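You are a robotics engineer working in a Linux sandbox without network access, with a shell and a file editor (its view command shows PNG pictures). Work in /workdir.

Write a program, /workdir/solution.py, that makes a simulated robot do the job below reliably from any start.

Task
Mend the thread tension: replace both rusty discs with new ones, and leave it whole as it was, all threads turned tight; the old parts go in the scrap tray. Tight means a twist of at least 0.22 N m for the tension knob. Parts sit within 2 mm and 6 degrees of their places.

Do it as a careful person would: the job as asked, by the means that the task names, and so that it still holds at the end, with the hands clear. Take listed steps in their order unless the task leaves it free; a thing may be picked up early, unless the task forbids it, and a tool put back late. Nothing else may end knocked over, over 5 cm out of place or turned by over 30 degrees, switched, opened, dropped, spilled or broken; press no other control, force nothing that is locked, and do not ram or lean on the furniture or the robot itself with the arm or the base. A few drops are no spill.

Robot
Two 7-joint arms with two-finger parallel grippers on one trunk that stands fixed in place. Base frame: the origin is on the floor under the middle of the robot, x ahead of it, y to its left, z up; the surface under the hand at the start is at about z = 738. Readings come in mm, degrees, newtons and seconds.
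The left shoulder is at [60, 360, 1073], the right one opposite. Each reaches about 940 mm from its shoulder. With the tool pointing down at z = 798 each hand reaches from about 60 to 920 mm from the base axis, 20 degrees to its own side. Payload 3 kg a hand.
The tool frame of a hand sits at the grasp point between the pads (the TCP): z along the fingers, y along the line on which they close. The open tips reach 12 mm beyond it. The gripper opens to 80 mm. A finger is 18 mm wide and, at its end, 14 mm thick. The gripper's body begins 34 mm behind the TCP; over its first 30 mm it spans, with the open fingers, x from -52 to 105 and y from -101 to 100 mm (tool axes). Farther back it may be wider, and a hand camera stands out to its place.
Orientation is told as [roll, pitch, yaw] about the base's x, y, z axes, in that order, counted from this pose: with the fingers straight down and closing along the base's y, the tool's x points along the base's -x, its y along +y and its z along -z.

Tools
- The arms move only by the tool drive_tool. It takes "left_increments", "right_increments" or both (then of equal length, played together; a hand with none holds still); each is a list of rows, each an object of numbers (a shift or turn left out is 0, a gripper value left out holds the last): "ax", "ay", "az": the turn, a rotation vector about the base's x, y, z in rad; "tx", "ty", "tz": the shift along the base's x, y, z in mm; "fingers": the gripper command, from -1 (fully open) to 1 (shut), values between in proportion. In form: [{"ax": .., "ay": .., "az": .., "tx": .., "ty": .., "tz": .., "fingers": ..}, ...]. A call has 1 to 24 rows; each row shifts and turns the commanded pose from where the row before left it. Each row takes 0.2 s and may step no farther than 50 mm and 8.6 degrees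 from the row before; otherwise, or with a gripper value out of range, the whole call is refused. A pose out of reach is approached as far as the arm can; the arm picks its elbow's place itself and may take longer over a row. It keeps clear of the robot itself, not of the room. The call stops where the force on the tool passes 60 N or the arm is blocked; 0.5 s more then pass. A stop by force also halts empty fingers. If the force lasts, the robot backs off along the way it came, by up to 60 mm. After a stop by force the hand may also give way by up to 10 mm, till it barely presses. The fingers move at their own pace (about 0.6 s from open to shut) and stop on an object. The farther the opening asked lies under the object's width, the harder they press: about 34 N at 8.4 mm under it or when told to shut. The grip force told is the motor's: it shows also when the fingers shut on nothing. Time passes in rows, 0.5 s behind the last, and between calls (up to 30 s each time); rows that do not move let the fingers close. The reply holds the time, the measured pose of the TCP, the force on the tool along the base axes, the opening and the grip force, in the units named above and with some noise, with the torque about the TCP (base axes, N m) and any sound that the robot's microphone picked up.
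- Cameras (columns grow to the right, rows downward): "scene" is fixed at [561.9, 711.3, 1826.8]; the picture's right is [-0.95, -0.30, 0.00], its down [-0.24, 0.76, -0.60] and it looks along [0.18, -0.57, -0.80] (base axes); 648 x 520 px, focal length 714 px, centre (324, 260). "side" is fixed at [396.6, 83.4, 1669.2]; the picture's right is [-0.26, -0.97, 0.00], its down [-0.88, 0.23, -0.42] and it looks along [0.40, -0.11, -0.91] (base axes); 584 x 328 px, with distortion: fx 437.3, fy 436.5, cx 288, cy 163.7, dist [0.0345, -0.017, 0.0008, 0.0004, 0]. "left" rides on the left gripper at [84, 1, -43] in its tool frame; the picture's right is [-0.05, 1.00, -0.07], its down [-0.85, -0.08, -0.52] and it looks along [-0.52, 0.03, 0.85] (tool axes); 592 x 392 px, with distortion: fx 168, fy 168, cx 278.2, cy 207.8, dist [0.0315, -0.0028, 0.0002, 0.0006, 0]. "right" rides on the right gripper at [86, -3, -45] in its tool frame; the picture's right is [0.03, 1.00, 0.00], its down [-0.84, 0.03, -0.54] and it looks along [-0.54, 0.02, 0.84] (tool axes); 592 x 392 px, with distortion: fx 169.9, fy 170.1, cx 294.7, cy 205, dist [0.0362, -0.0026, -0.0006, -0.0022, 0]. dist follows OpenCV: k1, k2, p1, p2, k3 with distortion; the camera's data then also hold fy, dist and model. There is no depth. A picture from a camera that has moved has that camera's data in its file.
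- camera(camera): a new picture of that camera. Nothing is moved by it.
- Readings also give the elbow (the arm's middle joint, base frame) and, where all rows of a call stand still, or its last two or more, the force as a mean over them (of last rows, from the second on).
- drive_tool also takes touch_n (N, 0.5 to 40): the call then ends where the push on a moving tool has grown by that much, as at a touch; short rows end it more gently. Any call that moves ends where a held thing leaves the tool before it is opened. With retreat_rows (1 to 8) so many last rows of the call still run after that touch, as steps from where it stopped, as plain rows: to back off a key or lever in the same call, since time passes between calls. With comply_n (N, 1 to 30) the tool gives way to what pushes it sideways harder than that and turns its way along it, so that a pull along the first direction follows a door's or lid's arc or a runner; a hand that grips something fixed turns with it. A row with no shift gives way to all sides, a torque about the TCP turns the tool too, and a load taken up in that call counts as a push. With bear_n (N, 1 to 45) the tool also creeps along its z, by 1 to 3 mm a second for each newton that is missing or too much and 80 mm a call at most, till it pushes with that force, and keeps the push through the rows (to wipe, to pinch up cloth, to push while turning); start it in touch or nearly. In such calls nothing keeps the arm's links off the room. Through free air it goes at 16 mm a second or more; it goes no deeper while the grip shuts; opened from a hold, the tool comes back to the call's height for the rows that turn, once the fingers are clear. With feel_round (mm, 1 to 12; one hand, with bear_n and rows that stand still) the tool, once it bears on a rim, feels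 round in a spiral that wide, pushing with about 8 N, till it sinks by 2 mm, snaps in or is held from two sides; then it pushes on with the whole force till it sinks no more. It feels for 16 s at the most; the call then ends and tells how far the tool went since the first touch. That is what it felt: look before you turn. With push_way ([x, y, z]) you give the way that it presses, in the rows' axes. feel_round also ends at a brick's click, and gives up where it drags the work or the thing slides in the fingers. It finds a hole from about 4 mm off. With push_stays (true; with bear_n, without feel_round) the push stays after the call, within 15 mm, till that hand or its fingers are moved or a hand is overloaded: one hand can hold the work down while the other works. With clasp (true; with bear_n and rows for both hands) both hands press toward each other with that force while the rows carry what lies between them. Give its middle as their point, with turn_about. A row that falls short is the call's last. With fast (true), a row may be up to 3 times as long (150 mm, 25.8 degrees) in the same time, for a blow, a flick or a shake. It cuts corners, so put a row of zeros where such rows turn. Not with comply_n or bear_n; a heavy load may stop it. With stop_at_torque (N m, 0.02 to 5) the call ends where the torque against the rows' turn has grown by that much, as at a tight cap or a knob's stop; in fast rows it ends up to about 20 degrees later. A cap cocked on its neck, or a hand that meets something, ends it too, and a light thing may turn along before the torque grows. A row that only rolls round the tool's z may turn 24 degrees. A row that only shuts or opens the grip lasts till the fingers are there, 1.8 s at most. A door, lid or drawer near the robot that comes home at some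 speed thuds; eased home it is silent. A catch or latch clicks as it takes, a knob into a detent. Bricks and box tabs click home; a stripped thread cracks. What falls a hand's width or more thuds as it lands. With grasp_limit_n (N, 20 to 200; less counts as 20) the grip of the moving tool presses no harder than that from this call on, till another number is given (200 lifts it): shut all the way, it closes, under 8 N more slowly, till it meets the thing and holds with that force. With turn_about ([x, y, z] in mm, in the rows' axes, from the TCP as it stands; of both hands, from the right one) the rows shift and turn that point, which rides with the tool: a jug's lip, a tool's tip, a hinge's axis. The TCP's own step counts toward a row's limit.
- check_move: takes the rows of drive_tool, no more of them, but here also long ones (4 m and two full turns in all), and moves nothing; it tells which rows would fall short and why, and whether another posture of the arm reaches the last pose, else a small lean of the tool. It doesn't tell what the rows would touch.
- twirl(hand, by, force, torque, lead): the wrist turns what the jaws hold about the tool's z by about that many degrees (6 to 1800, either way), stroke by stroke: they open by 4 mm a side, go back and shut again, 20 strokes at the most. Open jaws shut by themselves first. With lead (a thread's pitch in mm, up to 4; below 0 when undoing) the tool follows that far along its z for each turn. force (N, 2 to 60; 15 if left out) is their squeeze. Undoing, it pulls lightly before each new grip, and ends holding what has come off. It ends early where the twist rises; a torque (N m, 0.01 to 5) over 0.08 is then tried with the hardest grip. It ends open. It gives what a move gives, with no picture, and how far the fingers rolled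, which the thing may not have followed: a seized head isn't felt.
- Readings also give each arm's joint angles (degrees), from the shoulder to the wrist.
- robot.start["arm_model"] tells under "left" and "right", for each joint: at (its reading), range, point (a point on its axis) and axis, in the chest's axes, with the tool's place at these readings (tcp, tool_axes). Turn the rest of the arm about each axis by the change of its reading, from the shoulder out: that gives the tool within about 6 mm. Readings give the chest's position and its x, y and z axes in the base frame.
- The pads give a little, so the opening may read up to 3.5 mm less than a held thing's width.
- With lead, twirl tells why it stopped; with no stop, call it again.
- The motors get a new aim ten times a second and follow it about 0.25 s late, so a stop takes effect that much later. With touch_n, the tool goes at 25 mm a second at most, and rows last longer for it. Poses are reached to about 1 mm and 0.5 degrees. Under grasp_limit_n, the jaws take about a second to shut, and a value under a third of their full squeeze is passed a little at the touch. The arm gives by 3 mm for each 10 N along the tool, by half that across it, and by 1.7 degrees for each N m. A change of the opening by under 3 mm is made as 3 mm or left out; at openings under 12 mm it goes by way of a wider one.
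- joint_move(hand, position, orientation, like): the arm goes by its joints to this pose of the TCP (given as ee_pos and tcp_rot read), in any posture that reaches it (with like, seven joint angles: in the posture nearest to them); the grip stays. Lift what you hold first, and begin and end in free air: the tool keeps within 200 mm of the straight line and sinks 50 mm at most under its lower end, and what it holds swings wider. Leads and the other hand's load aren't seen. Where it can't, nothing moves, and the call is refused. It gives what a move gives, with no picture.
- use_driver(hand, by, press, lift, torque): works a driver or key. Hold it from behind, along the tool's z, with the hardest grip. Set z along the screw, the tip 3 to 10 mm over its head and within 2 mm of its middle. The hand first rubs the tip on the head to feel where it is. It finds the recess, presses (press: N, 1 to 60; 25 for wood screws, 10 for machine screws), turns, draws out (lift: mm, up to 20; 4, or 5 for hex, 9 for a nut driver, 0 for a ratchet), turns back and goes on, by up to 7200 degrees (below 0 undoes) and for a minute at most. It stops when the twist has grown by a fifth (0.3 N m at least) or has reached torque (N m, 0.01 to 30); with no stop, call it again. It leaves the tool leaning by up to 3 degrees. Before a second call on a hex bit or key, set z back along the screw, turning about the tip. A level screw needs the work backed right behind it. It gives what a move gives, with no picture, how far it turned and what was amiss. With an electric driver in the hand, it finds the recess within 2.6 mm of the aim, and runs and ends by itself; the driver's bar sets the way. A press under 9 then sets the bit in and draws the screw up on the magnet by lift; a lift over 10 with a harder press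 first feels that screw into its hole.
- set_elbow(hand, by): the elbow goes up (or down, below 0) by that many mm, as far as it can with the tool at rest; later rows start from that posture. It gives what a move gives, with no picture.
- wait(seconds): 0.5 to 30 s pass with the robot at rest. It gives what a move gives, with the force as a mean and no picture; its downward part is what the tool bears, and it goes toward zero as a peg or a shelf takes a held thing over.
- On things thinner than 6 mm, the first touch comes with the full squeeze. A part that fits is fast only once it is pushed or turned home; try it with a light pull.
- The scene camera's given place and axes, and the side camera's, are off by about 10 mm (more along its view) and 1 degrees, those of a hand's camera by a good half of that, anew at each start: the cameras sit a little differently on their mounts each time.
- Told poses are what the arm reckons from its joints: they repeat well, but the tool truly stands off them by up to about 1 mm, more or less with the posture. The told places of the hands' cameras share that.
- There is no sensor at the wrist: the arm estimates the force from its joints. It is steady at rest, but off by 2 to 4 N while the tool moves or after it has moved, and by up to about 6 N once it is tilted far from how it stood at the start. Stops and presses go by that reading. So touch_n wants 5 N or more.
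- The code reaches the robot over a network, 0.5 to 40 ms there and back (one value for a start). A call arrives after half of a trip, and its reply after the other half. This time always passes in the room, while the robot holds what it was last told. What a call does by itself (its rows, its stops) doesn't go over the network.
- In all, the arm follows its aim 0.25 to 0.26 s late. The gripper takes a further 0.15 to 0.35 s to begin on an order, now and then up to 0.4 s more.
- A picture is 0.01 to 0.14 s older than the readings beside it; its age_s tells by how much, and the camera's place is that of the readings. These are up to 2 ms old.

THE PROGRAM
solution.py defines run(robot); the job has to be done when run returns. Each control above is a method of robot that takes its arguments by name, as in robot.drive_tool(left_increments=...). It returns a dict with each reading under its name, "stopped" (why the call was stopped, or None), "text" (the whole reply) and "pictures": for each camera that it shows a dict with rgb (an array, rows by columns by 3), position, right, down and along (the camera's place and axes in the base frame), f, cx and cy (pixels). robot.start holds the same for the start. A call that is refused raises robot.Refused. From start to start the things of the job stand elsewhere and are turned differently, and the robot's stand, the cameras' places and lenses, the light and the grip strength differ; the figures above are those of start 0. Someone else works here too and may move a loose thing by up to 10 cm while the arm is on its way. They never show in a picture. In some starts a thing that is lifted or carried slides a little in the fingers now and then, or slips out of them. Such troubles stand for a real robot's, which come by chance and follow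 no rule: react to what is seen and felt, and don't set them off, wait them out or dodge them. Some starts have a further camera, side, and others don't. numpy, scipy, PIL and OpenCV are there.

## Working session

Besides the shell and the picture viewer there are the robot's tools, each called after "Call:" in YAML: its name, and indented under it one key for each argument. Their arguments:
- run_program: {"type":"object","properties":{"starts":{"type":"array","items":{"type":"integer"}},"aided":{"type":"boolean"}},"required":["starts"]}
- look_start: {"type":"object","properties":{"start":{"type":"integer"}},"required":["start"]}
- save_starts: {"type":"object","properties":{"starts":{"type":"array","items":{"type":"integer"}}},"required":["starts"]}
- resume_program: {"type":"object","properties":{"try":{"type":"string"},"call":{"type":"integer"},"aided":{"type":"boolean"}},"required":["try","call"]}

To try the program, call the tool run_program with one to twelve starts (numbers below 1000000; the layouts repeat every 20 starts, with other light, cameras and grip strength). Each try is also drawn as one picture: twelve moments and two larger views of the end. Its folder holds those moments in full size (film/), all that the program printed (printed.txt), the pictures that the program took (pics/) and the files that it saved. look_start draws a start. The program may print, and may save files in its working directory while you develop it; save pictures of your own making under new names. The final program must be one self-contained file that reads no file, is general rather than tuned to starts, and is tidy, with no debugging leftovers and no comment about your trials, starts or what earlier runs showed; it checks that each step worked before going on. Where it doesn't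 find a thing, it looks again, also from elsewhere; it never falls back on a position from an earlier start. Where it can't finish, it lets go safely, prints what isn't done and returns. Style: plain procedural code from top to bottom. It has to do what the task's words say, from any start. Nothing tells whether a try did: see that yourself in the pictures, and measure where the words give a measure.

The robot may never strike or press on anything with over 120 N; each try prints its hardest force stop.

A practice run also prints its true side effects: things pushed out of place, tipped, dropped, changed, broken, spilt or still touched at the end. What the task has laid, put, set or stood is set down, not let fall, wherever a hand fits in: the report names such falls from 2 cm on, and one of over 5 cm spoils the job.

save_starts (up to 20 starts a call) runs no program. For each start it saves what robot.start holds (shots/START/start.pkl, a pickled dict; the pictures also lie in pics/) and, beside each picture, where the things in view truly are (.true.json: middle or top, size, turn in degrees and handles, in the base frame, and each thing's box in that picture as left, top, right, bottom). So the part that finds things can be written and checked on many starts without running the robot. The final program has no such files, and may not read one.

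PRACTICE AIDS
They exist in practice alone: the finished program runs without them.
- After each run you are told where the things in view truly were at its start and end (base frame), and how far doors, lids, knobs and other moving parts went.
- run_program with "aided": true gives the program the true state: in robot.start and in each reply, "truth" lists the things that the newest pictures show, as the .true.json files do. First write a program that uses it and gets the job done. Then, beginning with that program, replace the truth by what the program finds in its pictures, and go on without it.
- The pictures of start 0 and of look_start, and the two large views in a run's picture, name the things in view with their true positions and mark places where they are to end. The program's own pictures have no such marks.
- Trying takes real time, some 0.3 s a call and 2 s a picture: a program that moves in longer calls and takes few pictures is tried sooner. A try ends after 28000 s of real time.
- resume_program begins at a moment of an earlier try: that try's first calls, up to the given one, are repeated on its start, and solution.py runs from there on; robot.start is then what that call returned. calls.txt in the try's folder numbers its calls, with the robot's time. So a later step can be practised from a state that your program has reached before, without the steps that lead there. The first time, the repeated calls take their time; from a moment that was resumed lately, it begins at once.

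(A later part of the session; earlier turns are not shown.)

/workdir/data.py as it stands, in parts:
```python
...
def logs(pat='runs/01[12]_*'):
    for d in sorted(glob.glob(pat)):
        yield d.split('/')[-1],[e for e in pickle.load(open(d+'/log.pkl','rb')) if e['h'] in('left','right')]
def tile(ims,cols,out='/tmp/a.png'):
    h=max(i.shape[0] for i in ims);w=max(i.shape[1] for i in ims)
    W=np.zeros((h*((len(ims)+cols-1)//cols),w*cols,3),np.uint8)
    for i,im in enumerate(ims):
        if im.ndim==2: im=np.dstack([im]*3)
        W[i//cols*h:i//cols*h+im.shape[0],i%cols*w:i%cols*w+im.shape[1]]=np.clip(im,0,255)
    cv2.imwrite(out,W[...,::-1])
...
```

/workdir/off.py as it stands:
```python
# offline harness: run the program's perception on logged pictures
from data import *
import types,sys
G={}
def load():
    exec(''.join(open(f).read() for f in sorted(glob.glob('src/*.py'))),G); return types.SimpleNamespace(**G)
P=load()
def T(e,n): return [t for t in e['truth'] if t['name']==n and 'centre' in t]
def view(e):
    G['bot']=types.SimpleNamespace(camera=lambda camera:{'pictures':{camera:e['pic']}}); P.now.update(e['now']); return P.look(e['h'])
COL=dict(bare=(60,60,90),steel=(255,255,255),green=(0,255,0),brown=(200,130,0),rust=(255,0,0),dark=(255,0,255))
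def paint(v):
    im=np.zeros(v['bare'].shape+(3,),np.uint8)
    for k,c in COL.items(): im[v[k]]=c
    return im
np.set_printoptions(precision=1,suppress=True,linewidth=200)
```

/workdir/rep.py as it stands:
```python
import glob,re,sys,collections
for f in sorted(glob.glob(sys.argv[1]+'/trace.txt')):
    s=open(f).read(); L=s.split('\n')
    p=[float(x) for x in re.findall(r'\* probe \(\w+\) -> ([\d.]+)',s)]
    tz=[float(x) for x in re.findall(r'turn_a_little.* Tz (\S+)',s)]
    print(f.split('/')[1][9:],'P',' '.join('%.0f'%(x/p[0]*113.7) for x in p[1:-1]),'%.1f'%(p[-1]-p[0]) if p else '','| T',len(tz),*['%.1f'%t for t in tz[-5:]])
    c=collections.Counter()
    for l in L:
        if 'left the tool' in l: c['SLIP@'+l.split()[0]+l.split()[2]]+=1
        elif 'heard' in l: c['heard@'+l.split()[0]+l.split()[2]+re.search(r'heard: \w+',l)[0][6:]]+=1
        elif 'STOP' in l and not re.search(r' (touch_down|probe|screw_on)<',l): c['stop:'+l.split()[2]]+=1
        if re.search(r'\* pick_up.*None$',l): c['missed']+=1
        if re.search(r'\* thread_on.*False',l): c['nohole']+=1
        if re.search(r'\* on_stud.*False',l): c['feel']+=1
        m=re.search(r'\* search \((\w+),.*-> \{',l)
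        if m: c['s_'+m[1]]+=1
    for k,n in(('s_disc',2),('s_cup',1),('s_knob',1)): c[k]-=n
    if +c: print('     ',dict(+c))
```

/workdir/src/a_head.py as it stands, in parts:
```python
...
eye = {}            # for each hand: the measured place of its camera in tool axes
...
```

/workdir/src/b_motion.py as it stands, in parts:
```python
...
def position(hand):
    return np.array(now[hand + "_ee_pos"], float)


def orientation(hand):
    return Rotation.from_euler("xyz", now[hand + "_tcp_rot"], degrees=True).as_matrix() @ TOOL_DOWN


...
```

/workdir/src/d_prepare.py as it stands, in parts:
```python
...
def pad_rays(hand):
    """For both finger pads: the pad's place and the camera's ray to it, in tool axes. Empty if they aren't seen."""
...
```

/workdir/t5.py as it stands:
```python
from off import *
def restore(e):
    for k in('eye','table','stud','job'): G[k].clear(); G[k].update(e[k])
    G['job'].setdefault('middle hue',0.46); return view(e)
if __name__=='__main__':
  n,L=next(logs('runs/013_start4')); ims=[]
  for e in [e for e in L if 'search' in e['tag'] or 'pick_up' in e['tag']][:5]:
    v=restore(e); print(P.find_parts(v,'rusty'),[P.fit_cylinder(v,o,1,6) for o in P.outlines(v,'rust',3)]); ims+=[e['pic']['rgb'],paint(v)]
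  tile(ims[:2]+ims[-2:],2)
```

Call:
run_program:
  starts: [52,53,54,55,56,57,58,59,45,60]
  aided: true

```text
start 52: the program ran to its end; ended at 823 s after 516 calls; force stops 0; side effects: none; picture: runs/020_start52/film.png
truly, at the start (base frame, mm): tension disc middle [582.0, -275.0, 756.0], turned -78.0 degrees; tension disc middle [610.0, -338.0, 756.0], turned 131.0 degrees; spring cup middle [659.0, -77.0, 805.0], turned -94.0 degrees; tension spring middle [659.0, -77.0, 817.0], turned -94.0 degrees; tension knob middle [659.0, -77.0, 842.0], turned -48.0 degrees; rusty disc middle [659.0, -77.0, 795.0], turned -94.0 degrees; rusty disc middle [659.0, -77.0, 799.0], turned -94.0 degrees; scrap tray top [610.0, 115.0, 738.0], turned -132.0 degrees; scrap tray middle [610.0, 115.0, 746.0], turned -132.0 degrees; peg board middle [596.0, -307.0, 748.0], turned -66.0 degrees; leaflet middle [833.0, -22.0, 864.0], turned -93.0 degrees
truly, at the end (base frame, mm): tension disc middle [659.0, -76.0, 799.0], turned -78.0 degrees; tension disc middle [659.0, -76.0, 795.0], turned 131.0 degrees; spring cup middle [659.0, -76.0, 805.0], turned -94.0 degrees; tension spring middle [659.0, -76.0, 817.0], turned -116.0 degrees; tension knob middle [659.0, -77.0, 841.0], turned 166.0 degrees; rusty disc middle [615.0, 115.0, 740.0], turned -94.0 degrees; rusty disc middle [616.0, 115.0, 744.0], turned -94.0 degrees; scrap tray top [610.0, 115.0, 738.0], turned -132.0 degrees; peg board middle [596.0, -307.0, 748.0], turned -66.0 degrees

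start 53: the program ran to its end; ended at 487 s after 297 calls; force stops 0; side effects: none; picture: runs/020_start53/film.png
truly, at the start (base frame, mm): tension disc middle [770.0, -170.0, 759.0], turned -79.0 degrees; tension disc middle [762.0, -237.0, 759.0], turned -99.0 degrees; spring cup middle [767.0, -58.0, 808.0], turned -92.0 degrees; tension spring middle [767.0, -58.0, 821.0], turned -92.0 degrees; tension knob middle [767.0, -58.0, 844.0], turned -92.0 degrees; rusty disc middle [767.0, -58.0, 798.0], turned -92.0 degrees; rusty disc middle [767.0, -58.0, 802.0], turned -92.0 degrees; scrap tray top [655.0, 173.0, 742.0], turned -65.0 degrees; scrap tray middle [655.0, 173.0, 750.0], turned -65.0 degrees; peg board middle [766.0, -203.0, 751.0], turned -97.0 degrees
truly, at the end (base frame, mm): tension disc middle [767.0, -58.0, 798.0], turned -79.0 degrees; tension disc middle [768.0, -58.0, 802.0], turned -99.0 degrees; spring cup middle [768.0, -58.0, 808.0], turned -88.0 degrees; tension spring middle [203.0, -99.0, 56.0], turned -130.0 degrees; tension knob middle [577.0, 22.0, 749.0], turned 177.0 degrees; rusty disc middle [661.0, 173.0, 744.0], turned -92.0 degrees; rusty disc middle [663.0, 173.0, 747.0], turned -92.0 degrees; scrap tray top [655.0, 174.0, 742.0], turned -65.0 degrees
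Not done: the spring was not found or could not be picked up

start 54: the program ran to its end; ended at 526 s after 338 calls; force stops 0; side effects: none; picture: runs/020_start54/film.png
truly, at the start (base frame, mm): tension disc middle [590.0, -239.0, 761.0], turned -129.0 degrees; tension disc middle [556.0, -301.0, 761.0], turned 86.0 degrees; spring cup middle [616.0, 23.0, 813.0], turned -89.0 degrees; tension spring middle [616.0, 23.0, 825.0], turned -89.0 degrees; tension knob middle [616.0, 23.0, 852.0], turned 58.0 degrees; rusty disc middle [616.0, 23.0, 802.0], turned -89.0 degrees; rusty disc middle [616.0, 23.0, 806.0], turned -89.0 degrees; scrap tray top [481.0, 229.0, 742.0], turned -58.0 degrees; scrap tray middle [481.0, 229.0, 751.0], turned -58.0 degrees; leaflet middle [821.0, -75.0, 881.0], turned -81.0 degrees; peg board middle [573.0, -270.0, 753.0], turned -118.0 degrees
truly, at the end (base frame, mm): tension disc middle [590.0, -239.0, 761.0], turned -129.0 degrees; tension disc middle [556.0, -301.0, 761.0], turned 86.0 degrees; spring cup middle [478.0, 24.0, 743.0], turned -89.0 degrees; tension spring middle [469.0, 60.0, 749.0], turned -165.0 degrees; tension knob middle [367.0, 177.0, 754.0], turned -142.0 degrees; rusty disc middle [484.0, 230.0, 745.0], turned -89.0 degrees; rusty disc middle [484.0, 229.0, 749.0], turned -90.0 degrees; scrap tray top [482.0, 230.0, 742.0], turned -58.0 degrees; scrap tray middle [482.0, 230.0, 751.0], turned -58.0 degrees; peg board middle [573.0, -270.0, 753.0], turned -118.0 degrees
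Not done: the disc was not found or could not be picked up

start 55: the program ran to its end; ended at 721 s after 460 calls; force stops 0; side effects: none; picture: runs/020_start55/film.png
truly, at the start (base frame, mm): tension disc middle [719.0, -237.0, 770.0], turned -79.0 degrees; tension disc middle [735.0, -299.0, 770.0], turned 94.0 degrees; spring cup middle [637.0, -71.0, 817.0], turned -87.0 degrees; tension spring middle [637.0, -71.0, 828.0], turned -87.0 degrees; tension knob middle [637.0, -71.0, 852.0], turned 59.0 degrees; rusty disc middle [637.0, -71.0, 807.0], turned -87.0 degrees; rusty disc middle [637.0, -71.0, 811.0], turned -87.0 degrees; scrap tray top [549.0, 189.0, 753.0], turned -122.0 degrees; peg board middle [727.0, -268.0, 763.0], turned -76.0 degrees; scrap tray middle [549.0, 189.0, 762.0], turned -122.0 degrees; leaflet middle [895.0, 45.0, 872.0], turned -77.0 degrees
truly, at the end (base frame, mm): tension disc middle [637.0, -71.0, 807.0], turned -79.0 degrees; tension disc middle [637.0, -71.0, 811.0], turned 94.0 degrees; spring cup middle [638.0, -71.0, 817.0], turned -87.0 degrees; tension spring middle [637.0, -71.0, 828.0], turned -87.0 degrees; tension knob middle [637.0, -71.0, 851.0], turned -135.0 degrees; rusty disc middle [552.0, 189.0, 755.0], turned -87.0 degrees; rusty disc middle [552.0, 189.0, 759.0], turned -87.0 degrees; scrap tray top [549.0, 189.0, 753.0], turned -122.0 degrees; scrap tray middle [549.0, 189.0, 762.0], turned -122.0 degrees

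start 56: the program ran to its end; ended at 737 s after 474 calls; force stops 0; side effects: none; picture: runs/020_start56/film.png
truly, at the start (base frame, mm): tension disc middle [636.0, -126.0, 765.0], turned -87.0 degrees; tension disc middle [665.0, -189.0, 765.0], turned 127.0 degrees; spring cup middle [756.0, 4.0, 816.0], turned -100.0 degrees; tension spring middle [756.0, 4.0, 828.0], turned -100.0 degrees; tension knob middle [756.0, 4.0, 852.0], turned -100.0 degrees; rusty disc middle [756.0, 4.0, 805.0], turned -100.0 degrees; rusty disc middle [756.0, 4.0, 809.0], turned -100.0 degrees; scrap tray top [748.0, 223.0, 747.0], turned -70.0 degrees; scrap tray middle [748.0, 223.0, 756.0], turned -70.0 degrees; peg board middle [650.0, -158.0, 758.0], turned -65.0 degrees
truly, at the end (base frame, mm): tension disc middle [756.0, 4.0, 805.0], turned -88.0 degrees; tension disc middle [756.0, 4.0, 809.0], turned 127.0 degrees; spring cup middle [756.0, 4.0, 816.0], turned -100.0 degrees; tension spring middle [756.0, 4.0, 828.0], turned -101.0 degrees; tension knob middle [756.0, 4.0, 852.0], turned 90.0 degrees; rusty disc middle [751.0, 219.0, 749.0], turned -95.0 degrees; rusty disc middle [742.0, 219.0, 753.0], turned -90.0 degrees; scrap tray top [748.0, 223.0, 747.0], turned -70.0 degrees

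start 57: the program ran to its end; ended at 710 s after 450 calls; force stops 1, the hardest at 60 N; side effects: none; picture: runs/020_start57/film.png
truly, at the start (base frame, mm): tension disc middle [674.0, -162.0, 761.0], turned 63.0 degrees; tension disc middle [633.0, -222.0, 761.0], turned 82.0 degrees; spring cup middle [672.0, -31.0, 814.0], turned -97.0 degrees; tension spring middle [672.0, -31.0, 827.0], turned -97.0 degrees; tension knob middle [672.0, -31.0, 853.0], turned -50.0 degrees; rusty disc middle [672.0, -31.0, 803.0], turned -97.0 degrees; rusty disc middle [672.0, -31.0, 807.0], turned -97.0 degrees; scrap tray top [753.0, 173.0, 742.0], turned -46.0 degrees; peg board middle [654.0, -192.0, 752.0], turned -124.0 degrees; scrap tray middle [753.0, 173.0, 750.0], turned -46.0 degrees
truly, at the end (base frame, mm): tension disc middle [672.0, -30.0, 803.0], turned 65.0 degrees; tension disc middle [672.0, -30.0, 807.0], turned 85.0 degrees; spring cup middle [672.0, -30.0, 813.0], turned -97.0 degrees; tension spring middle [672.0, -30.0, 826.0], turned -97.0 degrees; tension knob middle [672.0, -31.0, 852.0], turned -134.0 degrees; rusty disc middle [748.0, 174.0, 744.0], turned -97.0 degrees; rusty disc middle [754.0, 174.0, 748.0], turned -96.0 degrees; scrap tray top [753.0, 173.0, 742.0], turned -46.0 degrees

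start 58: the program ran to its end; ended at 678 s after 426 calls; force stops 0; side effects: none; picture: runs/020_start58/film.png
truly, at the start (base frame, mm): tension disc middle [582.0, -224.0, 756.0], turned -52.0 degrees; tension disc middle [614.0, -292.0, 756.0], turned 96.0 degrees; spring cup middle [674.0, -66.0, 810.0], turned -84.0 degrees; tension spring middle [674.0, -66.0, 823.0], turned -84.0 degrees; tension knob middle [674.0, -66.0, 851.0], turned -146.0 degrees; rusty disc middle [674.0, -66.0, 798.0], turned -84.0 degrees; rusty disc middle [674.0, -66.0, 803.0], turned -84.0 degrees; scrap tray top [634.0, 147.0, 736.0], turned -104.0 degrees; scrap tray middle [634.0, 147.0, 744.0], turned -104.0 degrees; peg board middle [598.0, -258.0, 747.0], turned -65.0 degrees; leaflet middle [899.0, -25.0, 859.0], turned -89.0 degrees
truly, at the end (base frame, mm): tension disc middle [675.0, -66.0, 798.0], turned -52.0 degrees; tension disc middle [674.0, -66.0, 803.0], turned 96.0 degrees; spring cup middle [674.0, -66.0, 809.0], turned -82.0 degrees; tension spring middle [675.0, -66.0, 823.0], turned -83.0 degrees; tension knob middle [674.0, -66.0, 849.0], turned -43.0 degrees; rusty disc middle [638.0, 147.0, 738.0], turned -84.0 degrees; rusty disc middle [638.0, 147.0, 742.0], turned -84.0 degrees; scrap tray top [634.0, 147.0, 736.0], turned -104.0 degrees; peg board middle [598.0, -258.0, 747.0], turned -65.0 degrees

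start 59: the program ran to its end; ended at 959 s after 624 calls; force stops 0; side effects: none; picture: runs/020_start59/film.png
truly, at the start (base frame, mm): tension disc middle [667.0, -298.0, 762.0], turned -106.0 degrees; tension disc middle [651.0, -363.0, 762.0], turned 72.0 degrees; spring cup middle [775.0, -122.0, 810.0], turned -90.0 degrees; tension spring middle [775.0, -122.0, 822.0], turned -90.0 degrees; tension knob middle [775.0, -122.0, 847.0], turned -123.0 degrees; rusty disc middle [775.0, -122.0, 804.0], turned -90.0 degrees; scrap tray top [742.0, 125.0, 745.0], turned -104.0 degrees; peg board middle [659.0, -330.0, 754.0], turned -104.0 degrees
truly, at the end (base frame, mm): tension disc middle [775.0, -122.0, 800.0], turned -108.0 degrees; tension disc middle [775.0, -123.0, 804.0], turned 78.0 degrees; spring cup middle [775.0, -122.0, 810.0], turned -82.0 degrees; tension spring middle [775.0, -122.0, 822.0], turned -109.0 degrees; tension knob middle [775.0, -122.0, 846.0], turned 77.0 degrees; rusty disc middle [736.0, 117.0, 751.0], turned -65.0 degrees; scrap tray top [743.0, 125.0, 745.0], turned -104.0 degrees; peg board middle [659.0, -331.0, 754.0], turned -104.0 degrees

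start 45: the program ran to its end; ended at 634 s after 411 calls; force stops 0; side effects: tension old1 was dropped, not set down; tension old0 was dropped, not set down; picture: runs/020_start45/film.png
truly, at the start (base frame, mm): tension disc middle [640.0, -269.0, 767.0], turned -65.0 degrees; tension disc middle [636.0, -335.0, 767.0], turned 93.0 degrees; spring cup middle [668.0, -106.0, 814.0], turned -96.0 degrees; tension spring middle [668.0, -106.0, 826.0], turned -96.0 degrees; tension knob middle [668.0, -106.0, 849.0], turned 157.0 degrees; rusty disc middle [668.0, -106.0, 804.0], turned -96.0 degrees; rusty disc middle [668.0, -106.0, 808.0], turned -96.0 degrees; scrap tray top [633.0, 74.0, 750.0], turned -112.0 degrees; scrap tray middle [633.0, 74.0, 759.0], turned -112.0 degrees; peg board middle [638.0, -302.0, 759.0], turned -93.0 degrees
truly, at the end (base frame, mm): tension disc middle [668.0, -106.0, 804.0], turned -65.0 degrees; tension disc middle [668.0, -105.0, 808.0], turned 92.0 degrees; spring cup middle [668.0, -105.0, 814.0], turned -98.0 degrees; tension spring middle [668.0, -105.0, 826.0], turned -86.0 degrees; tension knob middle [668.0, -106.0, 849.0], turned -119.0 degrees; rusty disc middle [638.0, 87.0, 752.0], turned -96.0 degrees; rusty disc middle [639.0, 88.0, 756.0], turned -91.0 degrees; scrap tray top [634.0, 75.0, 750.0], turned -112.0 degrees; peg board middle [638.0, -302.0, 759.0], turned -93.0 degrees

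start 60: the program ran to its end; ended at 778 s after 475 calls; force stops 0; side effects: tension old1 was dropped, not set down; tension old0 was dropped, not set down; picture: runs/020_start60/film.png
truly, at the start (base frame, mm): tension disc middle [782.0, -177.0, 759.0], turned -93.0 degrees; tension disc middle [790.0, -243.0, 759.0], turned 113.0 degrees; spring cup middle [770.0, 15.0, 806.0], turned -103.0 degrees; tension spring middle [770.0, 15.0, 818.0], turned -103.0 degrees; tension knob middle [770.0, 15.0, 841.0], turned 68.0 degrees; rusty disc middle [770.0, 15.0, 796.0], turned -103.0 degrees; rusty disc middle [770.0, 15.0, 800.0], turned -103.0 degrees; scrap tray top [761.0, 198.0, 742.0], turned -133.0 degrees; scrap tray middle [761.0, 198.0, 750.0], turned -133.0 degrees; peg board middle [786.0, -210.0, 751.0], turned -83.0 degrees
truly, at the end (base frame, mm): tension disc middle [770.0, 15.0, 800.0], turned -93.0 degrees; tension disc middle [771.0, 14.0, 796.0], turned -160.0 degrees; spring cup middle [770.0, 15.0, 806.0], turned -106.0 degrees; tension spring middle [770.0, 14.0, 818.0], turned -105.0 degrees; tension knob middle [770.0, 15.0, 841.0], turned -93.0 degrees; rusty disc middle [768.0, 213.0, 744.0], turned -106.0 degrees; rusty disc middle [757.0, 216.0, 747.0], turned -110.0 degrees; scrap tray top [761.0, 198.0, 742.0], turned -133.0 degrees; ratchet strap middle [389.0, -793.0, 753.0], turned -103.0 degrees
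```

```bash
cd /workdir && python rep.py 'runs/020*' | sed 's/<put_together//g; s/SLIP@//g'; python t14.py 'runs/020*'; cat > c.sh <<'E'
sed -E 's/ e \[[^]]*\]//; s/Tz \S+ //; s/<take_apart//; s/<put_together//; s/stopped in row/r/; s/\(\{view\}, /(/; s/seat:0 //g; s/misfit/mf/g; s/upright:True heading:None//g; s/ +/ /g' | cut -c1-${1:-170}
E
grep -B4 -A1 'STOP.*\(60\|passed\|limit\)' runs/020_start57/trace.txt | grep -v '^--' | sh c.sh | head -12; grep -E 'find_parts.*disc' runs/020_start54/trace.txt | head -5 | sh c.sh;  grep -E -B1 -A2 'DROP' runs/020_start53/trace.txt | sh c.sh
```

```text
45 P 91 91 63 56 60 63 91 118 -0.6 | T 28 0.1 0.0 0.2 0.6 0.6
      {'177.7DROP': 1, '206.2DROP': 1, 'heard@209.1travel<carry<set_aside thud': 1, '239.4DROP': 1, 'heard@241.2travel<carry<lay_in_tray thud': 1, 'stop:fit': 1}
52 P 118 91 91 91 63 56 60 63 91 118 -1.2 | T 40 -0.1 0.3 0.6 0.5 0.7
      {'154.2DROP': 1, '264.4DROP': 1, '287.6DROP': 1, 'stop:fit': 2, 'feel': 1, 'stop:thread_on<fit': 1}
53 P 92 92 64 56 60 63 -43.6 | T 0
      {'212.7DROP': 1, '240.6DROP': 1, 'heard@242.1travel<carry<set_aside thud': 1, 'heard@243.4travel<carry<set_aside thud': 1}
54 P 91 63 -63.7 | T 0
      {'177.2DROP': 1, 'heard@178.8set_down<set_aside<take_off_knob thud': 1, '221.1DROP': 1, 'heard@223.9travel<carry<set_aside thud': 1, 's_disc': 12, 'missed': 14}
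55 P 91 91 91 63 56 60 63 91 118 -1.3 | T 12 0.0 0.1 0.4 0.8 0.9
      {'140.0DROP': 1, 'heard@142.5travel<carry<set_aside thud': 1, '161.6DROP': 1, '185.7DROP': 1, 'stop:fit': 3, 's_knob': 2}
56 P 92 64 56 60 64 92 119 -0.3 | T 13 0.4 0.7 0.4 0.9 1.1
      {'170.2DROP': 1, 'heard@173.7travel<carry<set_aside thud': 1, '241.1DROP': 1, 'heard@243.2travel<carry<set_aside thud': 1, 's_rusty': 2, '285.5DROP': 1, 'missed': 1, 'feel': 1, 'stop:thread_on<fit': 1, 's_knob': 1}
57 P 91 63 56 60 63 91 91 118 -1.1 | T 9 -0.1 -0.1 0.7 0.3 1.0
      {'207.4DROP': 1, 'heard@208.9set_down<set_aside<take_off_cup thud': 1, 's_rusty': 1, 'stop:fit': 1, 's_knob': 1, '488.8DROP': 1, 'heard@490.7travel<carry<fit thud': 1}
58 P 91 63 55 59 63 91 118 -1.7 | T 24 0.2 -0.1 0.4 0.8 0.8
59 P 91 91 63 56 60 60 63 91 91 119 -0.9 | T 18 0.5 0.4 0.3 1.0 0.9
      {'206.1DROP': 1, 's_disc': 1, '390.3DROP': 1, 'heard@393.4travel<carry<fit thud': 1, 'feel': 2, 'stop:thread_on<fit': 2, 's_knob': 6, '535.2DROP': 1, 'heard@538.3travel<carry<fit thud': 1, 'missed': 1, 'stop:fit': 1}
60 P 91 64 56 56 60 64 120 91 119 -0.4 | T 14 0.7 0.5 0.7 1.0 0.8
      {'229.3DROP': 1, '272.4DROP': 1, 'heard@274.3set_down<lay_in_tray<take_off_discs thud': 1, 's_disc': 1, '336.8DROP': 1, 'feel': 2, 'stop:thread_on<fit': 2, 'stop:fit': 2}
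cup True 8 e [ 0.36 -0.41] [1.74 0.81] max [3.9  2.26] mf [0.22 0.51 0.64] ly-up [0. 0. 0.]
disc False 3 e [1.5 1.6] [0.07 0.34] max [1.59 1.93] mf [0.2  0.46 0.69] ly-up [0. 0. 0.]
disc True 14 e [ 0.59 -0.29] [1.09 0.85] max [2.96 2.36] mf [0.26 0.57 0.97] ly-up [0. 0. 0.]
knob 0 11 e [-0.02 -0.22] [1.15 0.57] max [2.29 1.42] mf [0.2  0.27 0.58] ly-up [1.16 1.44 1.63]
knob 90 5 e [-0.28  0.01] [1.12 0.21] max [1.86 0.35] mf [0.48 0.55 0.7 ] ly-up [-0.47 -0.36 -0.29]
knob 180 1 e [ 0.39 -0.11] [0. 0.] max [0.39 0.11] mf [0.58 0.58 0.58] ly-up [0.67 0.67 0.67]
rusty False 6 e [ 4.13 -3.11] [3.85 3.55] max [8.8  8.77] mf [0.33 0.68 1.08] ly-up [0. 0. 0.]
462.8 r let_go<fit 4 [671.8 -30.7 160.1] [0.1, 0.1, 0.0] F [0.6, -0.7, -0.9] g 38.7
464.7 r travel<probe 7 [671.2 -31.7 160.3] [-0.1, -29.9, -0.2] F [-0.7, -0.4, -0.1] g 12.8
468.7 r touch_down<probe 24 [671.2 -30.9 117. ] [-0.1, -29.9, -0.3] F [0.8, -0.1, 0.1] g 12.8 STOP r 17 (right hand): the force on the tool changed by as mu
469.5 r touch_down<probe 1 [671.6 -31.2 123.7] [-0.1, -29.9, -0.2] F [0.7, 0.1, 0.1] g 12.8
470.7 r touch_down<probe 20 [671.6 -31.4 116.5] [-0.1, -29.9, -0.2] F [0.5, -0.2, -0.7] g 12.8 STOP r 4 (right hand): the force on the tool passed its limit 
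471.9 r probe 3 [671.6 -31.7 160.8] [-0.1, -29.9, -0.3] F [0.8, -0.4, -0.9] g 12.8
305.1 * find_parts (disc) -> ({xy:[ 569.8 -241.4] seat:20.65 mf:1.71 }, {xy:[ 540.5 -297.1] seat:20.65 mf:1.25 })
307.6 * find_parts (disc) -> ({xy:[ 564.2 -248.3] seat:20.65 mf:1.62 }, {xy:[ 536. -301.2] seat:20.65 mf:1.76 })
318.4 * find_parts (disc) -> ({xy:[ 568.1 -245.2] seat:20.65 mf:1.27 }, {xy:[ 538.5 -301.1] seat:20.65 mf:1.40 })
320.9 * find_parts (disc) -> ({xy:[ 564. -249.2] seat:20.65 mf:1.57 }, {xy:[ 535.8 -301.9] seat:20.65 mf:1.71 })
332.7 * find_parts (disc) -> ({xy:[ 568.8 -245.6] seat:20.65 mf:1.29 }, {xy:[ 538.5 -301.6] seat:20.65 mf:1.26 })
212.7 r set_fingers<take_off_cup 3 [766.8 -58. 78.8] [-0.2, 0.1, 0.2] F [-0.4, 0.2, 0.2] g 25.5
212.7 * DROP left the tool 8 15
215.9 r lift_off<lift_off<take_off_cup 13 [767. -57.7 128. ] [-0.2, 0.1, 0.2] F [1.1, -0.5, -0.5] g 33.6
217.0 r lift_off<lift_off<take_off_cup 2 [767. -57.7 128. ] [-0.2, 0.1, 0.2] F [1.0, -0.5, -0.5] g 0.0
--
240.6 * free_spot ([577.3 -57.6], 60) -> [577.3 -57.6]
240.6 * DROP left the tool 0 10
242.1 r travel<carry<set_aside 5 [728.7 -57.7 152.2] [0.1, 0.2, 0.1] F [0.6, -0.5, -0.2] g 33.6 heard: thud, thud, thud
243.4 r travel<carry<set_aside 2 [728.7 -57.7 152.2] [0.1, 0.2, 0.1] F [0.6, -0.5, -0.2] g 0.0 heard: thud
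```

```bash
cd /workdir && cat > t8.py <<'E'
from t5 import *
ims=[]; D=[]
for pat in sys.argv[1:]:
 for n,L in logs(pat):
  for h in P.HANDS:
    S=[];I=[]
    for e in L:
        if e['tag'].startswith('pad_rays') and e['h']==h:
            v=restore(e); S+=P.pad_rays(h); told=(e['pic']['position']-P.position(h))@P.orientation(h)
            I+=[e['pic']['rgb'][190:],((v["light"] < -0.5) & ~v["green"] & ~v["brown"])[190:]*255]
    if len(S)!=4: print(n,h,len(S),len(I)); ims+=I[:4]
    if len(S)<4: continue
    S=S[-4:]; A=[np.eye(3)-np.outer(r,r) for _,r in S]; c=np.linalg.solve(sum(A),sum(a@p for a,(p,_) in zip(A,S)))
    res=max(np.linalg.norm(a@(p-c)) for a,(p,_) in zip(A,S)); D.append([*c,*(c-told),res])
    if res>0.8: print(n,h,c,c-told,res); ims+=I[:4]
D=np.array(D); print(np.percentile(D,[0,5,50,95,100],axis=0))
if ims: tile(ims[:12],2)
E
python t8.py 'runs/020*' 'runs/018*'
```

```text
020_start45 left [ 81.7  -2.9 -31.1] [-6.1 -2.3 10. ] 1.0519109912961853
020_start45 right [ 87.3  -1.4 -41.7] [1.  3.6 1.3] 0.9570897211619098
020_start52 left [100.2  -1.6 -57.4] [  9.8   3.1 -12.4] 0.997810990747135
020_start52 right [ 90.7   4.7 -46.6] [ 8.1  7.4 -4.7] 0.8818590402821824
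020_start53 left [ 87.3   7.2 -41.4] [-0.7  5.   1.7] 0.9354755605002469
020_start53 right [ 92.4   4.3 -45.1] [ 3.9  5.9 -3.3] 0.9781036528743768
020_start54 left [ 90.3   0.5 -46.8] [ 6.8  2.3 -3.6] 0.817154298201779
020_start54 right [ 98.6  -4.4 -52.1] [ 7.1 -1.7 -6.5] 0.9540307490244541
020_start55 left [ 84.6  -3.4 -42.5] [-1.7  2.2 -0. ] 0.9305208825410345
020_start55 right [ 90.4   0.6 -42.8] [ 1.5 -1.1 -1.3] 0.8657081691068201
020_start56 left [ 90.5   8.8 -55.4] [ 3.9  8.8 -8.6] 1.529085447361092
020_start56 right [ 88.1   3.4 -37.5] [ 0.9 -0.5  5. ] 1.0179309113652497
020_start57 left [ 84.7  -2.4 -39.1] [-5.   5.   3.4] 1.8200797566209646
020_start57 right [ 84.5  -5.9 -37.2] [-6.1 -2.6  5.5] 1.0167521071804868
020_start58 left [ 93.1  -9.8 -48.1] [ 2.5 -6.8 -3.5] 0.9037838983935109
020_start58 right [ 94.   -6.5 -57.3] [  6.6  -0.7 -22.2] 0.8089115449508935
020_start59 left [ 91.6  -8.  -45.4] [ 2.7 -3.2 -1.4] 0.9175344124011096
020_start59 right [ 90.5   8.2 -49.5] [ 2.3  1.9 -4. ] 0.9459554056971753
020_start60 left [ 88.3   6.4 -41. ] [2.7 2.8 3.9] 1.261330861528243
020_start60 right [ 99.2   1.9 -49.9] [ 8.2  3.  -3.9] 1.1407852122444693
018_start34 left [ 72.8   3.  -39.9] [-10.3   1.7   3.7] 0.8584101645361135
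018_start34 right [ 73.   -6.6 -42.7] [-12.   -3.6   2. ] 0.9788641008846085
018_start40 left [ 82.8  -2.7 -43.1] [-3.3 -1.7 -2.7] 0.8680308752692617
018_start40 right [ 95.9  -6.7 -56.3] [  7.4  -1.9 -13. ] 0.9317449912436652
018_start41 left [ 89.2   3.5 -48.4] [-3.1  2.4 -4.5] 0.91087095673014
018_start41 right [ 86.    0.5 -44.5] [ 2.4  1.4 -4. ] 0.9530082562119823
018_start42 left [ 97.4  -9.4 -54.8] [ 13.6  -4.2 -15.9] 0.8881264909878417
018_start42 right [ 92.6   6.7 -44.1] [11.6  2.9 -1.9] 0.9689727292482258
018_start43 left [ 84.7  -1.8 -44.6] [-1.3 -0.4 -4.1] 0.8840352597577149
018_start43 right [ 88.1   3.2 -51.7] [ 4.   5.2 -4.9] 0.8504576855667215
018_start44 left [ 91.7  -2.3 -34.6] [-1.9  3.4  9.5] 0.9122015018119013
018_start44 right [ 87.8   2.1 -44.9] [-1.  -1.4 -3.1] 0.9632834133700793
018_start46 left [ 98.7   8.  -56.3] [  6.9   5.1 -13.1] 1.0875780659892496
018_start46 right [ 93.3   3.2 -53.2] [  7.9   4.7 -11.9] 0.9416655485110331
018_start47 left [ 85.6  -3.4 -38.2] [4.  2.3 2.1] 0.938393293103535
018_start47 right [ 90.5   4.6 -51.4] [ 7.7  4.7 -7.8] 1.0854837509519373
018_start48 left [ 91.4  -3.3 -39.9] [ 1.  -0.9  1.2] 0.9862740303946578
018_start48 right [ 87.2  -5.9 -42.1] [ 5.6  0.6 -0.6] 0.9394111373369575
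018_start49 left [ 96.2   7.  -48.2] [ 5.8 11.5 -6.6] 0.9322404953083995
018_start49 right [ 88.7  -5.9 -39.5] [-1.5 -1.3  2.9] 0.9490005758047777
018_start50 left [ 92.5  -2.3 -54.5] [  3.8   1.2 -10.8] 0.8898847074646552
018_start50 right [ 93.7  -1.1 -46. ] [ 5.5 -7.3 -0.9] 0.9142296900280826
018_start51 left [ 92.   -6.6 -43.4] [-0.6 -1.5 -1.3] 0.912106023213803
018_start51 right [ 80.4  -1.9 -40.7] [-2.3  1.7  1.9] 0.9642933624318202
[[ 72.8  -9.8 -57.4 -12.   -7.3 -22.2   0.8]
 [ 80.6  -7.8 -56.3  -6.1  -4.1 -13.1   0.9]
 [ 90.5  -1.5 -44.8   2.6   1.7  -2.9   0.9]
 [ 98.7   7.9 -37.2   9.6   7.2   5.5   1.2]
 [100.2   8.8 -31.1  13.6  11.5  10.    1.8]]
```

View /tmp/a.png

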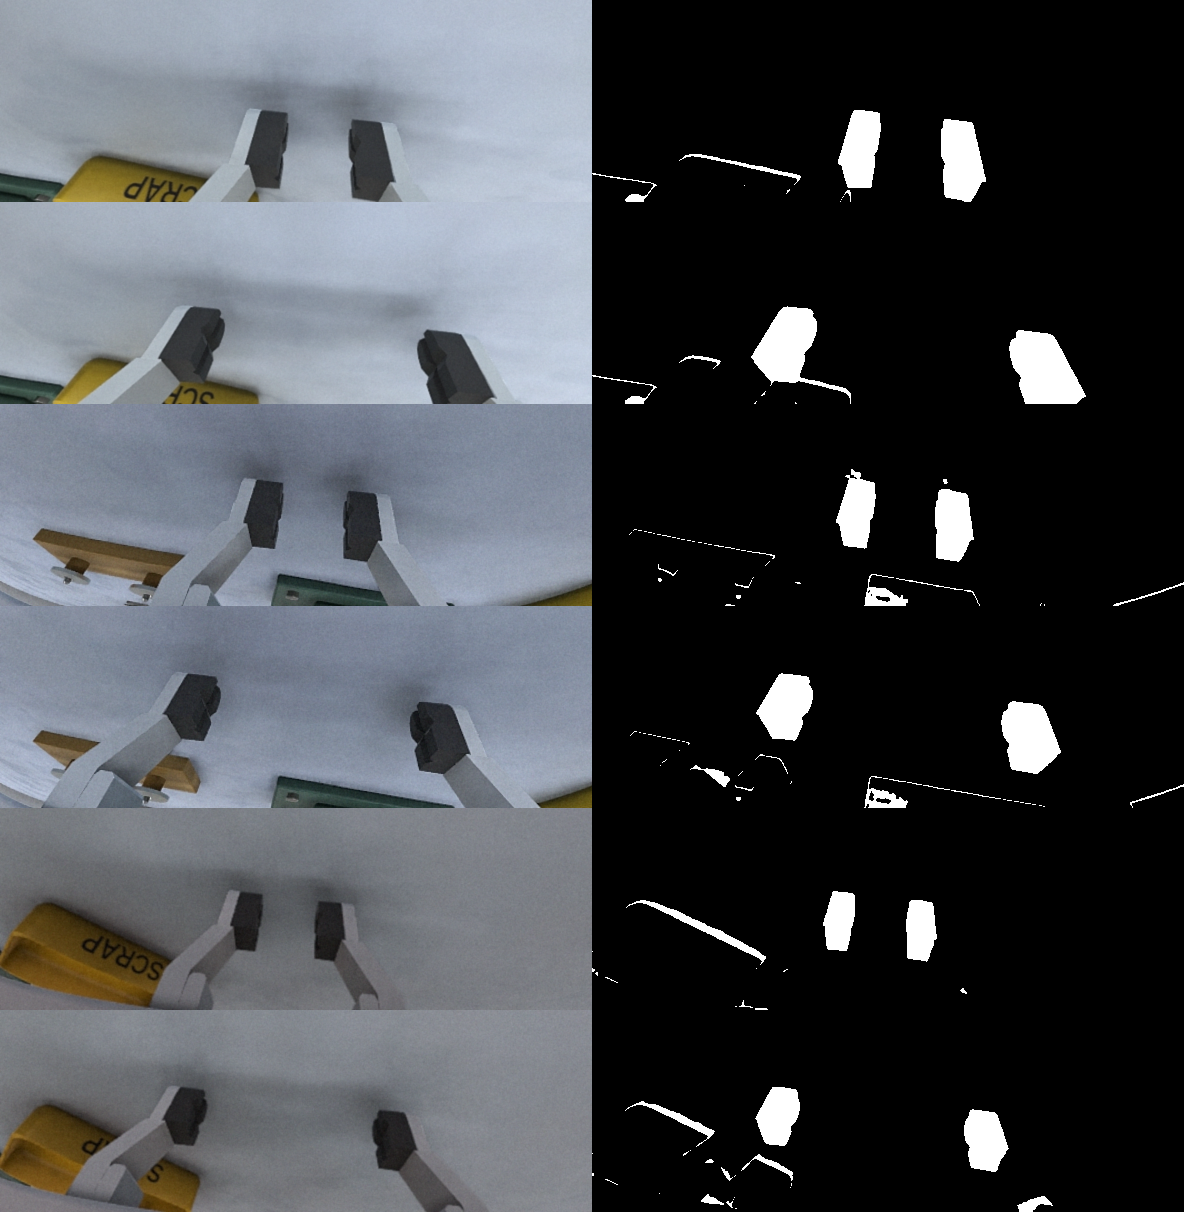

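```bash
cd /workdir && tail -1 runs/020_start54/trace.txt; grep -E 'calibrate|free_spot' runs/020_start54/trace.txt | grep -v '# pic' | sed -n 11,19p | sh c.sh 200
```

```text
525.8 * end {scale:1.09} {left:[ 90.3   0.5 -46.8] right:[ 98.6  -4.4 -52.1]} {left:738.90 right:764.00} {left:[616.   22.7] right:[616.   22.7]}
18.0 * free_spot ((420, -150), 130) -> [465. 145.]
19.6 l park<travel<calibrate 5 [460.3 39.6 199.9] [0.1, 0.1, 0.2] F [-0.8, -0.6, -3.4] g 76.4
22.3 l park<travel<calibrate 11 [419.5 449.7 300. ] [-0.3, -0.1, 0.0] F [-1.1, -1.4, 0.5] g 76.4
26.6 r travel<calibrate 19 [463.9 145.1 155.4] [0.1, -0.1, 0.0] F [0.2, 2.3, -1.1] g 23.5
27.3 r settle<travel<calibrate 1 [464.8 144.9 156.6] [0.0, -0.1, 0.0] F [0.2, 0.5, -0.8] g 23.5
28.5 r calibrate 3 [465.3 144.9 45.4] [0.0, -0.1, -0.1] F [-0.4, 1.6, -1.1] g 23.5
30.2 r touch_down<calibrate 24 [465.4 145.7 38.2] [0.1, -0.1, 0.0] F [1.2, 1.7, 0.5] g 23.5 STOP r 6 (right hand): the force on the tool changed by as muc
31.0 r touch_down<calibrate 1 [465.1 144.8 44.3] [0.0, -0.1, 0.0] F [1.1, 1.6, -1.2] g 23.5
32.8 r touch_down<calibrate 24 [465.2 145.8 38. ] [0.1, -0.1, 0.0] F [0.9, 0.7, 0.0] g 23.5 STOP r 6 (right hand): the force on the tool changed by as muc
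```

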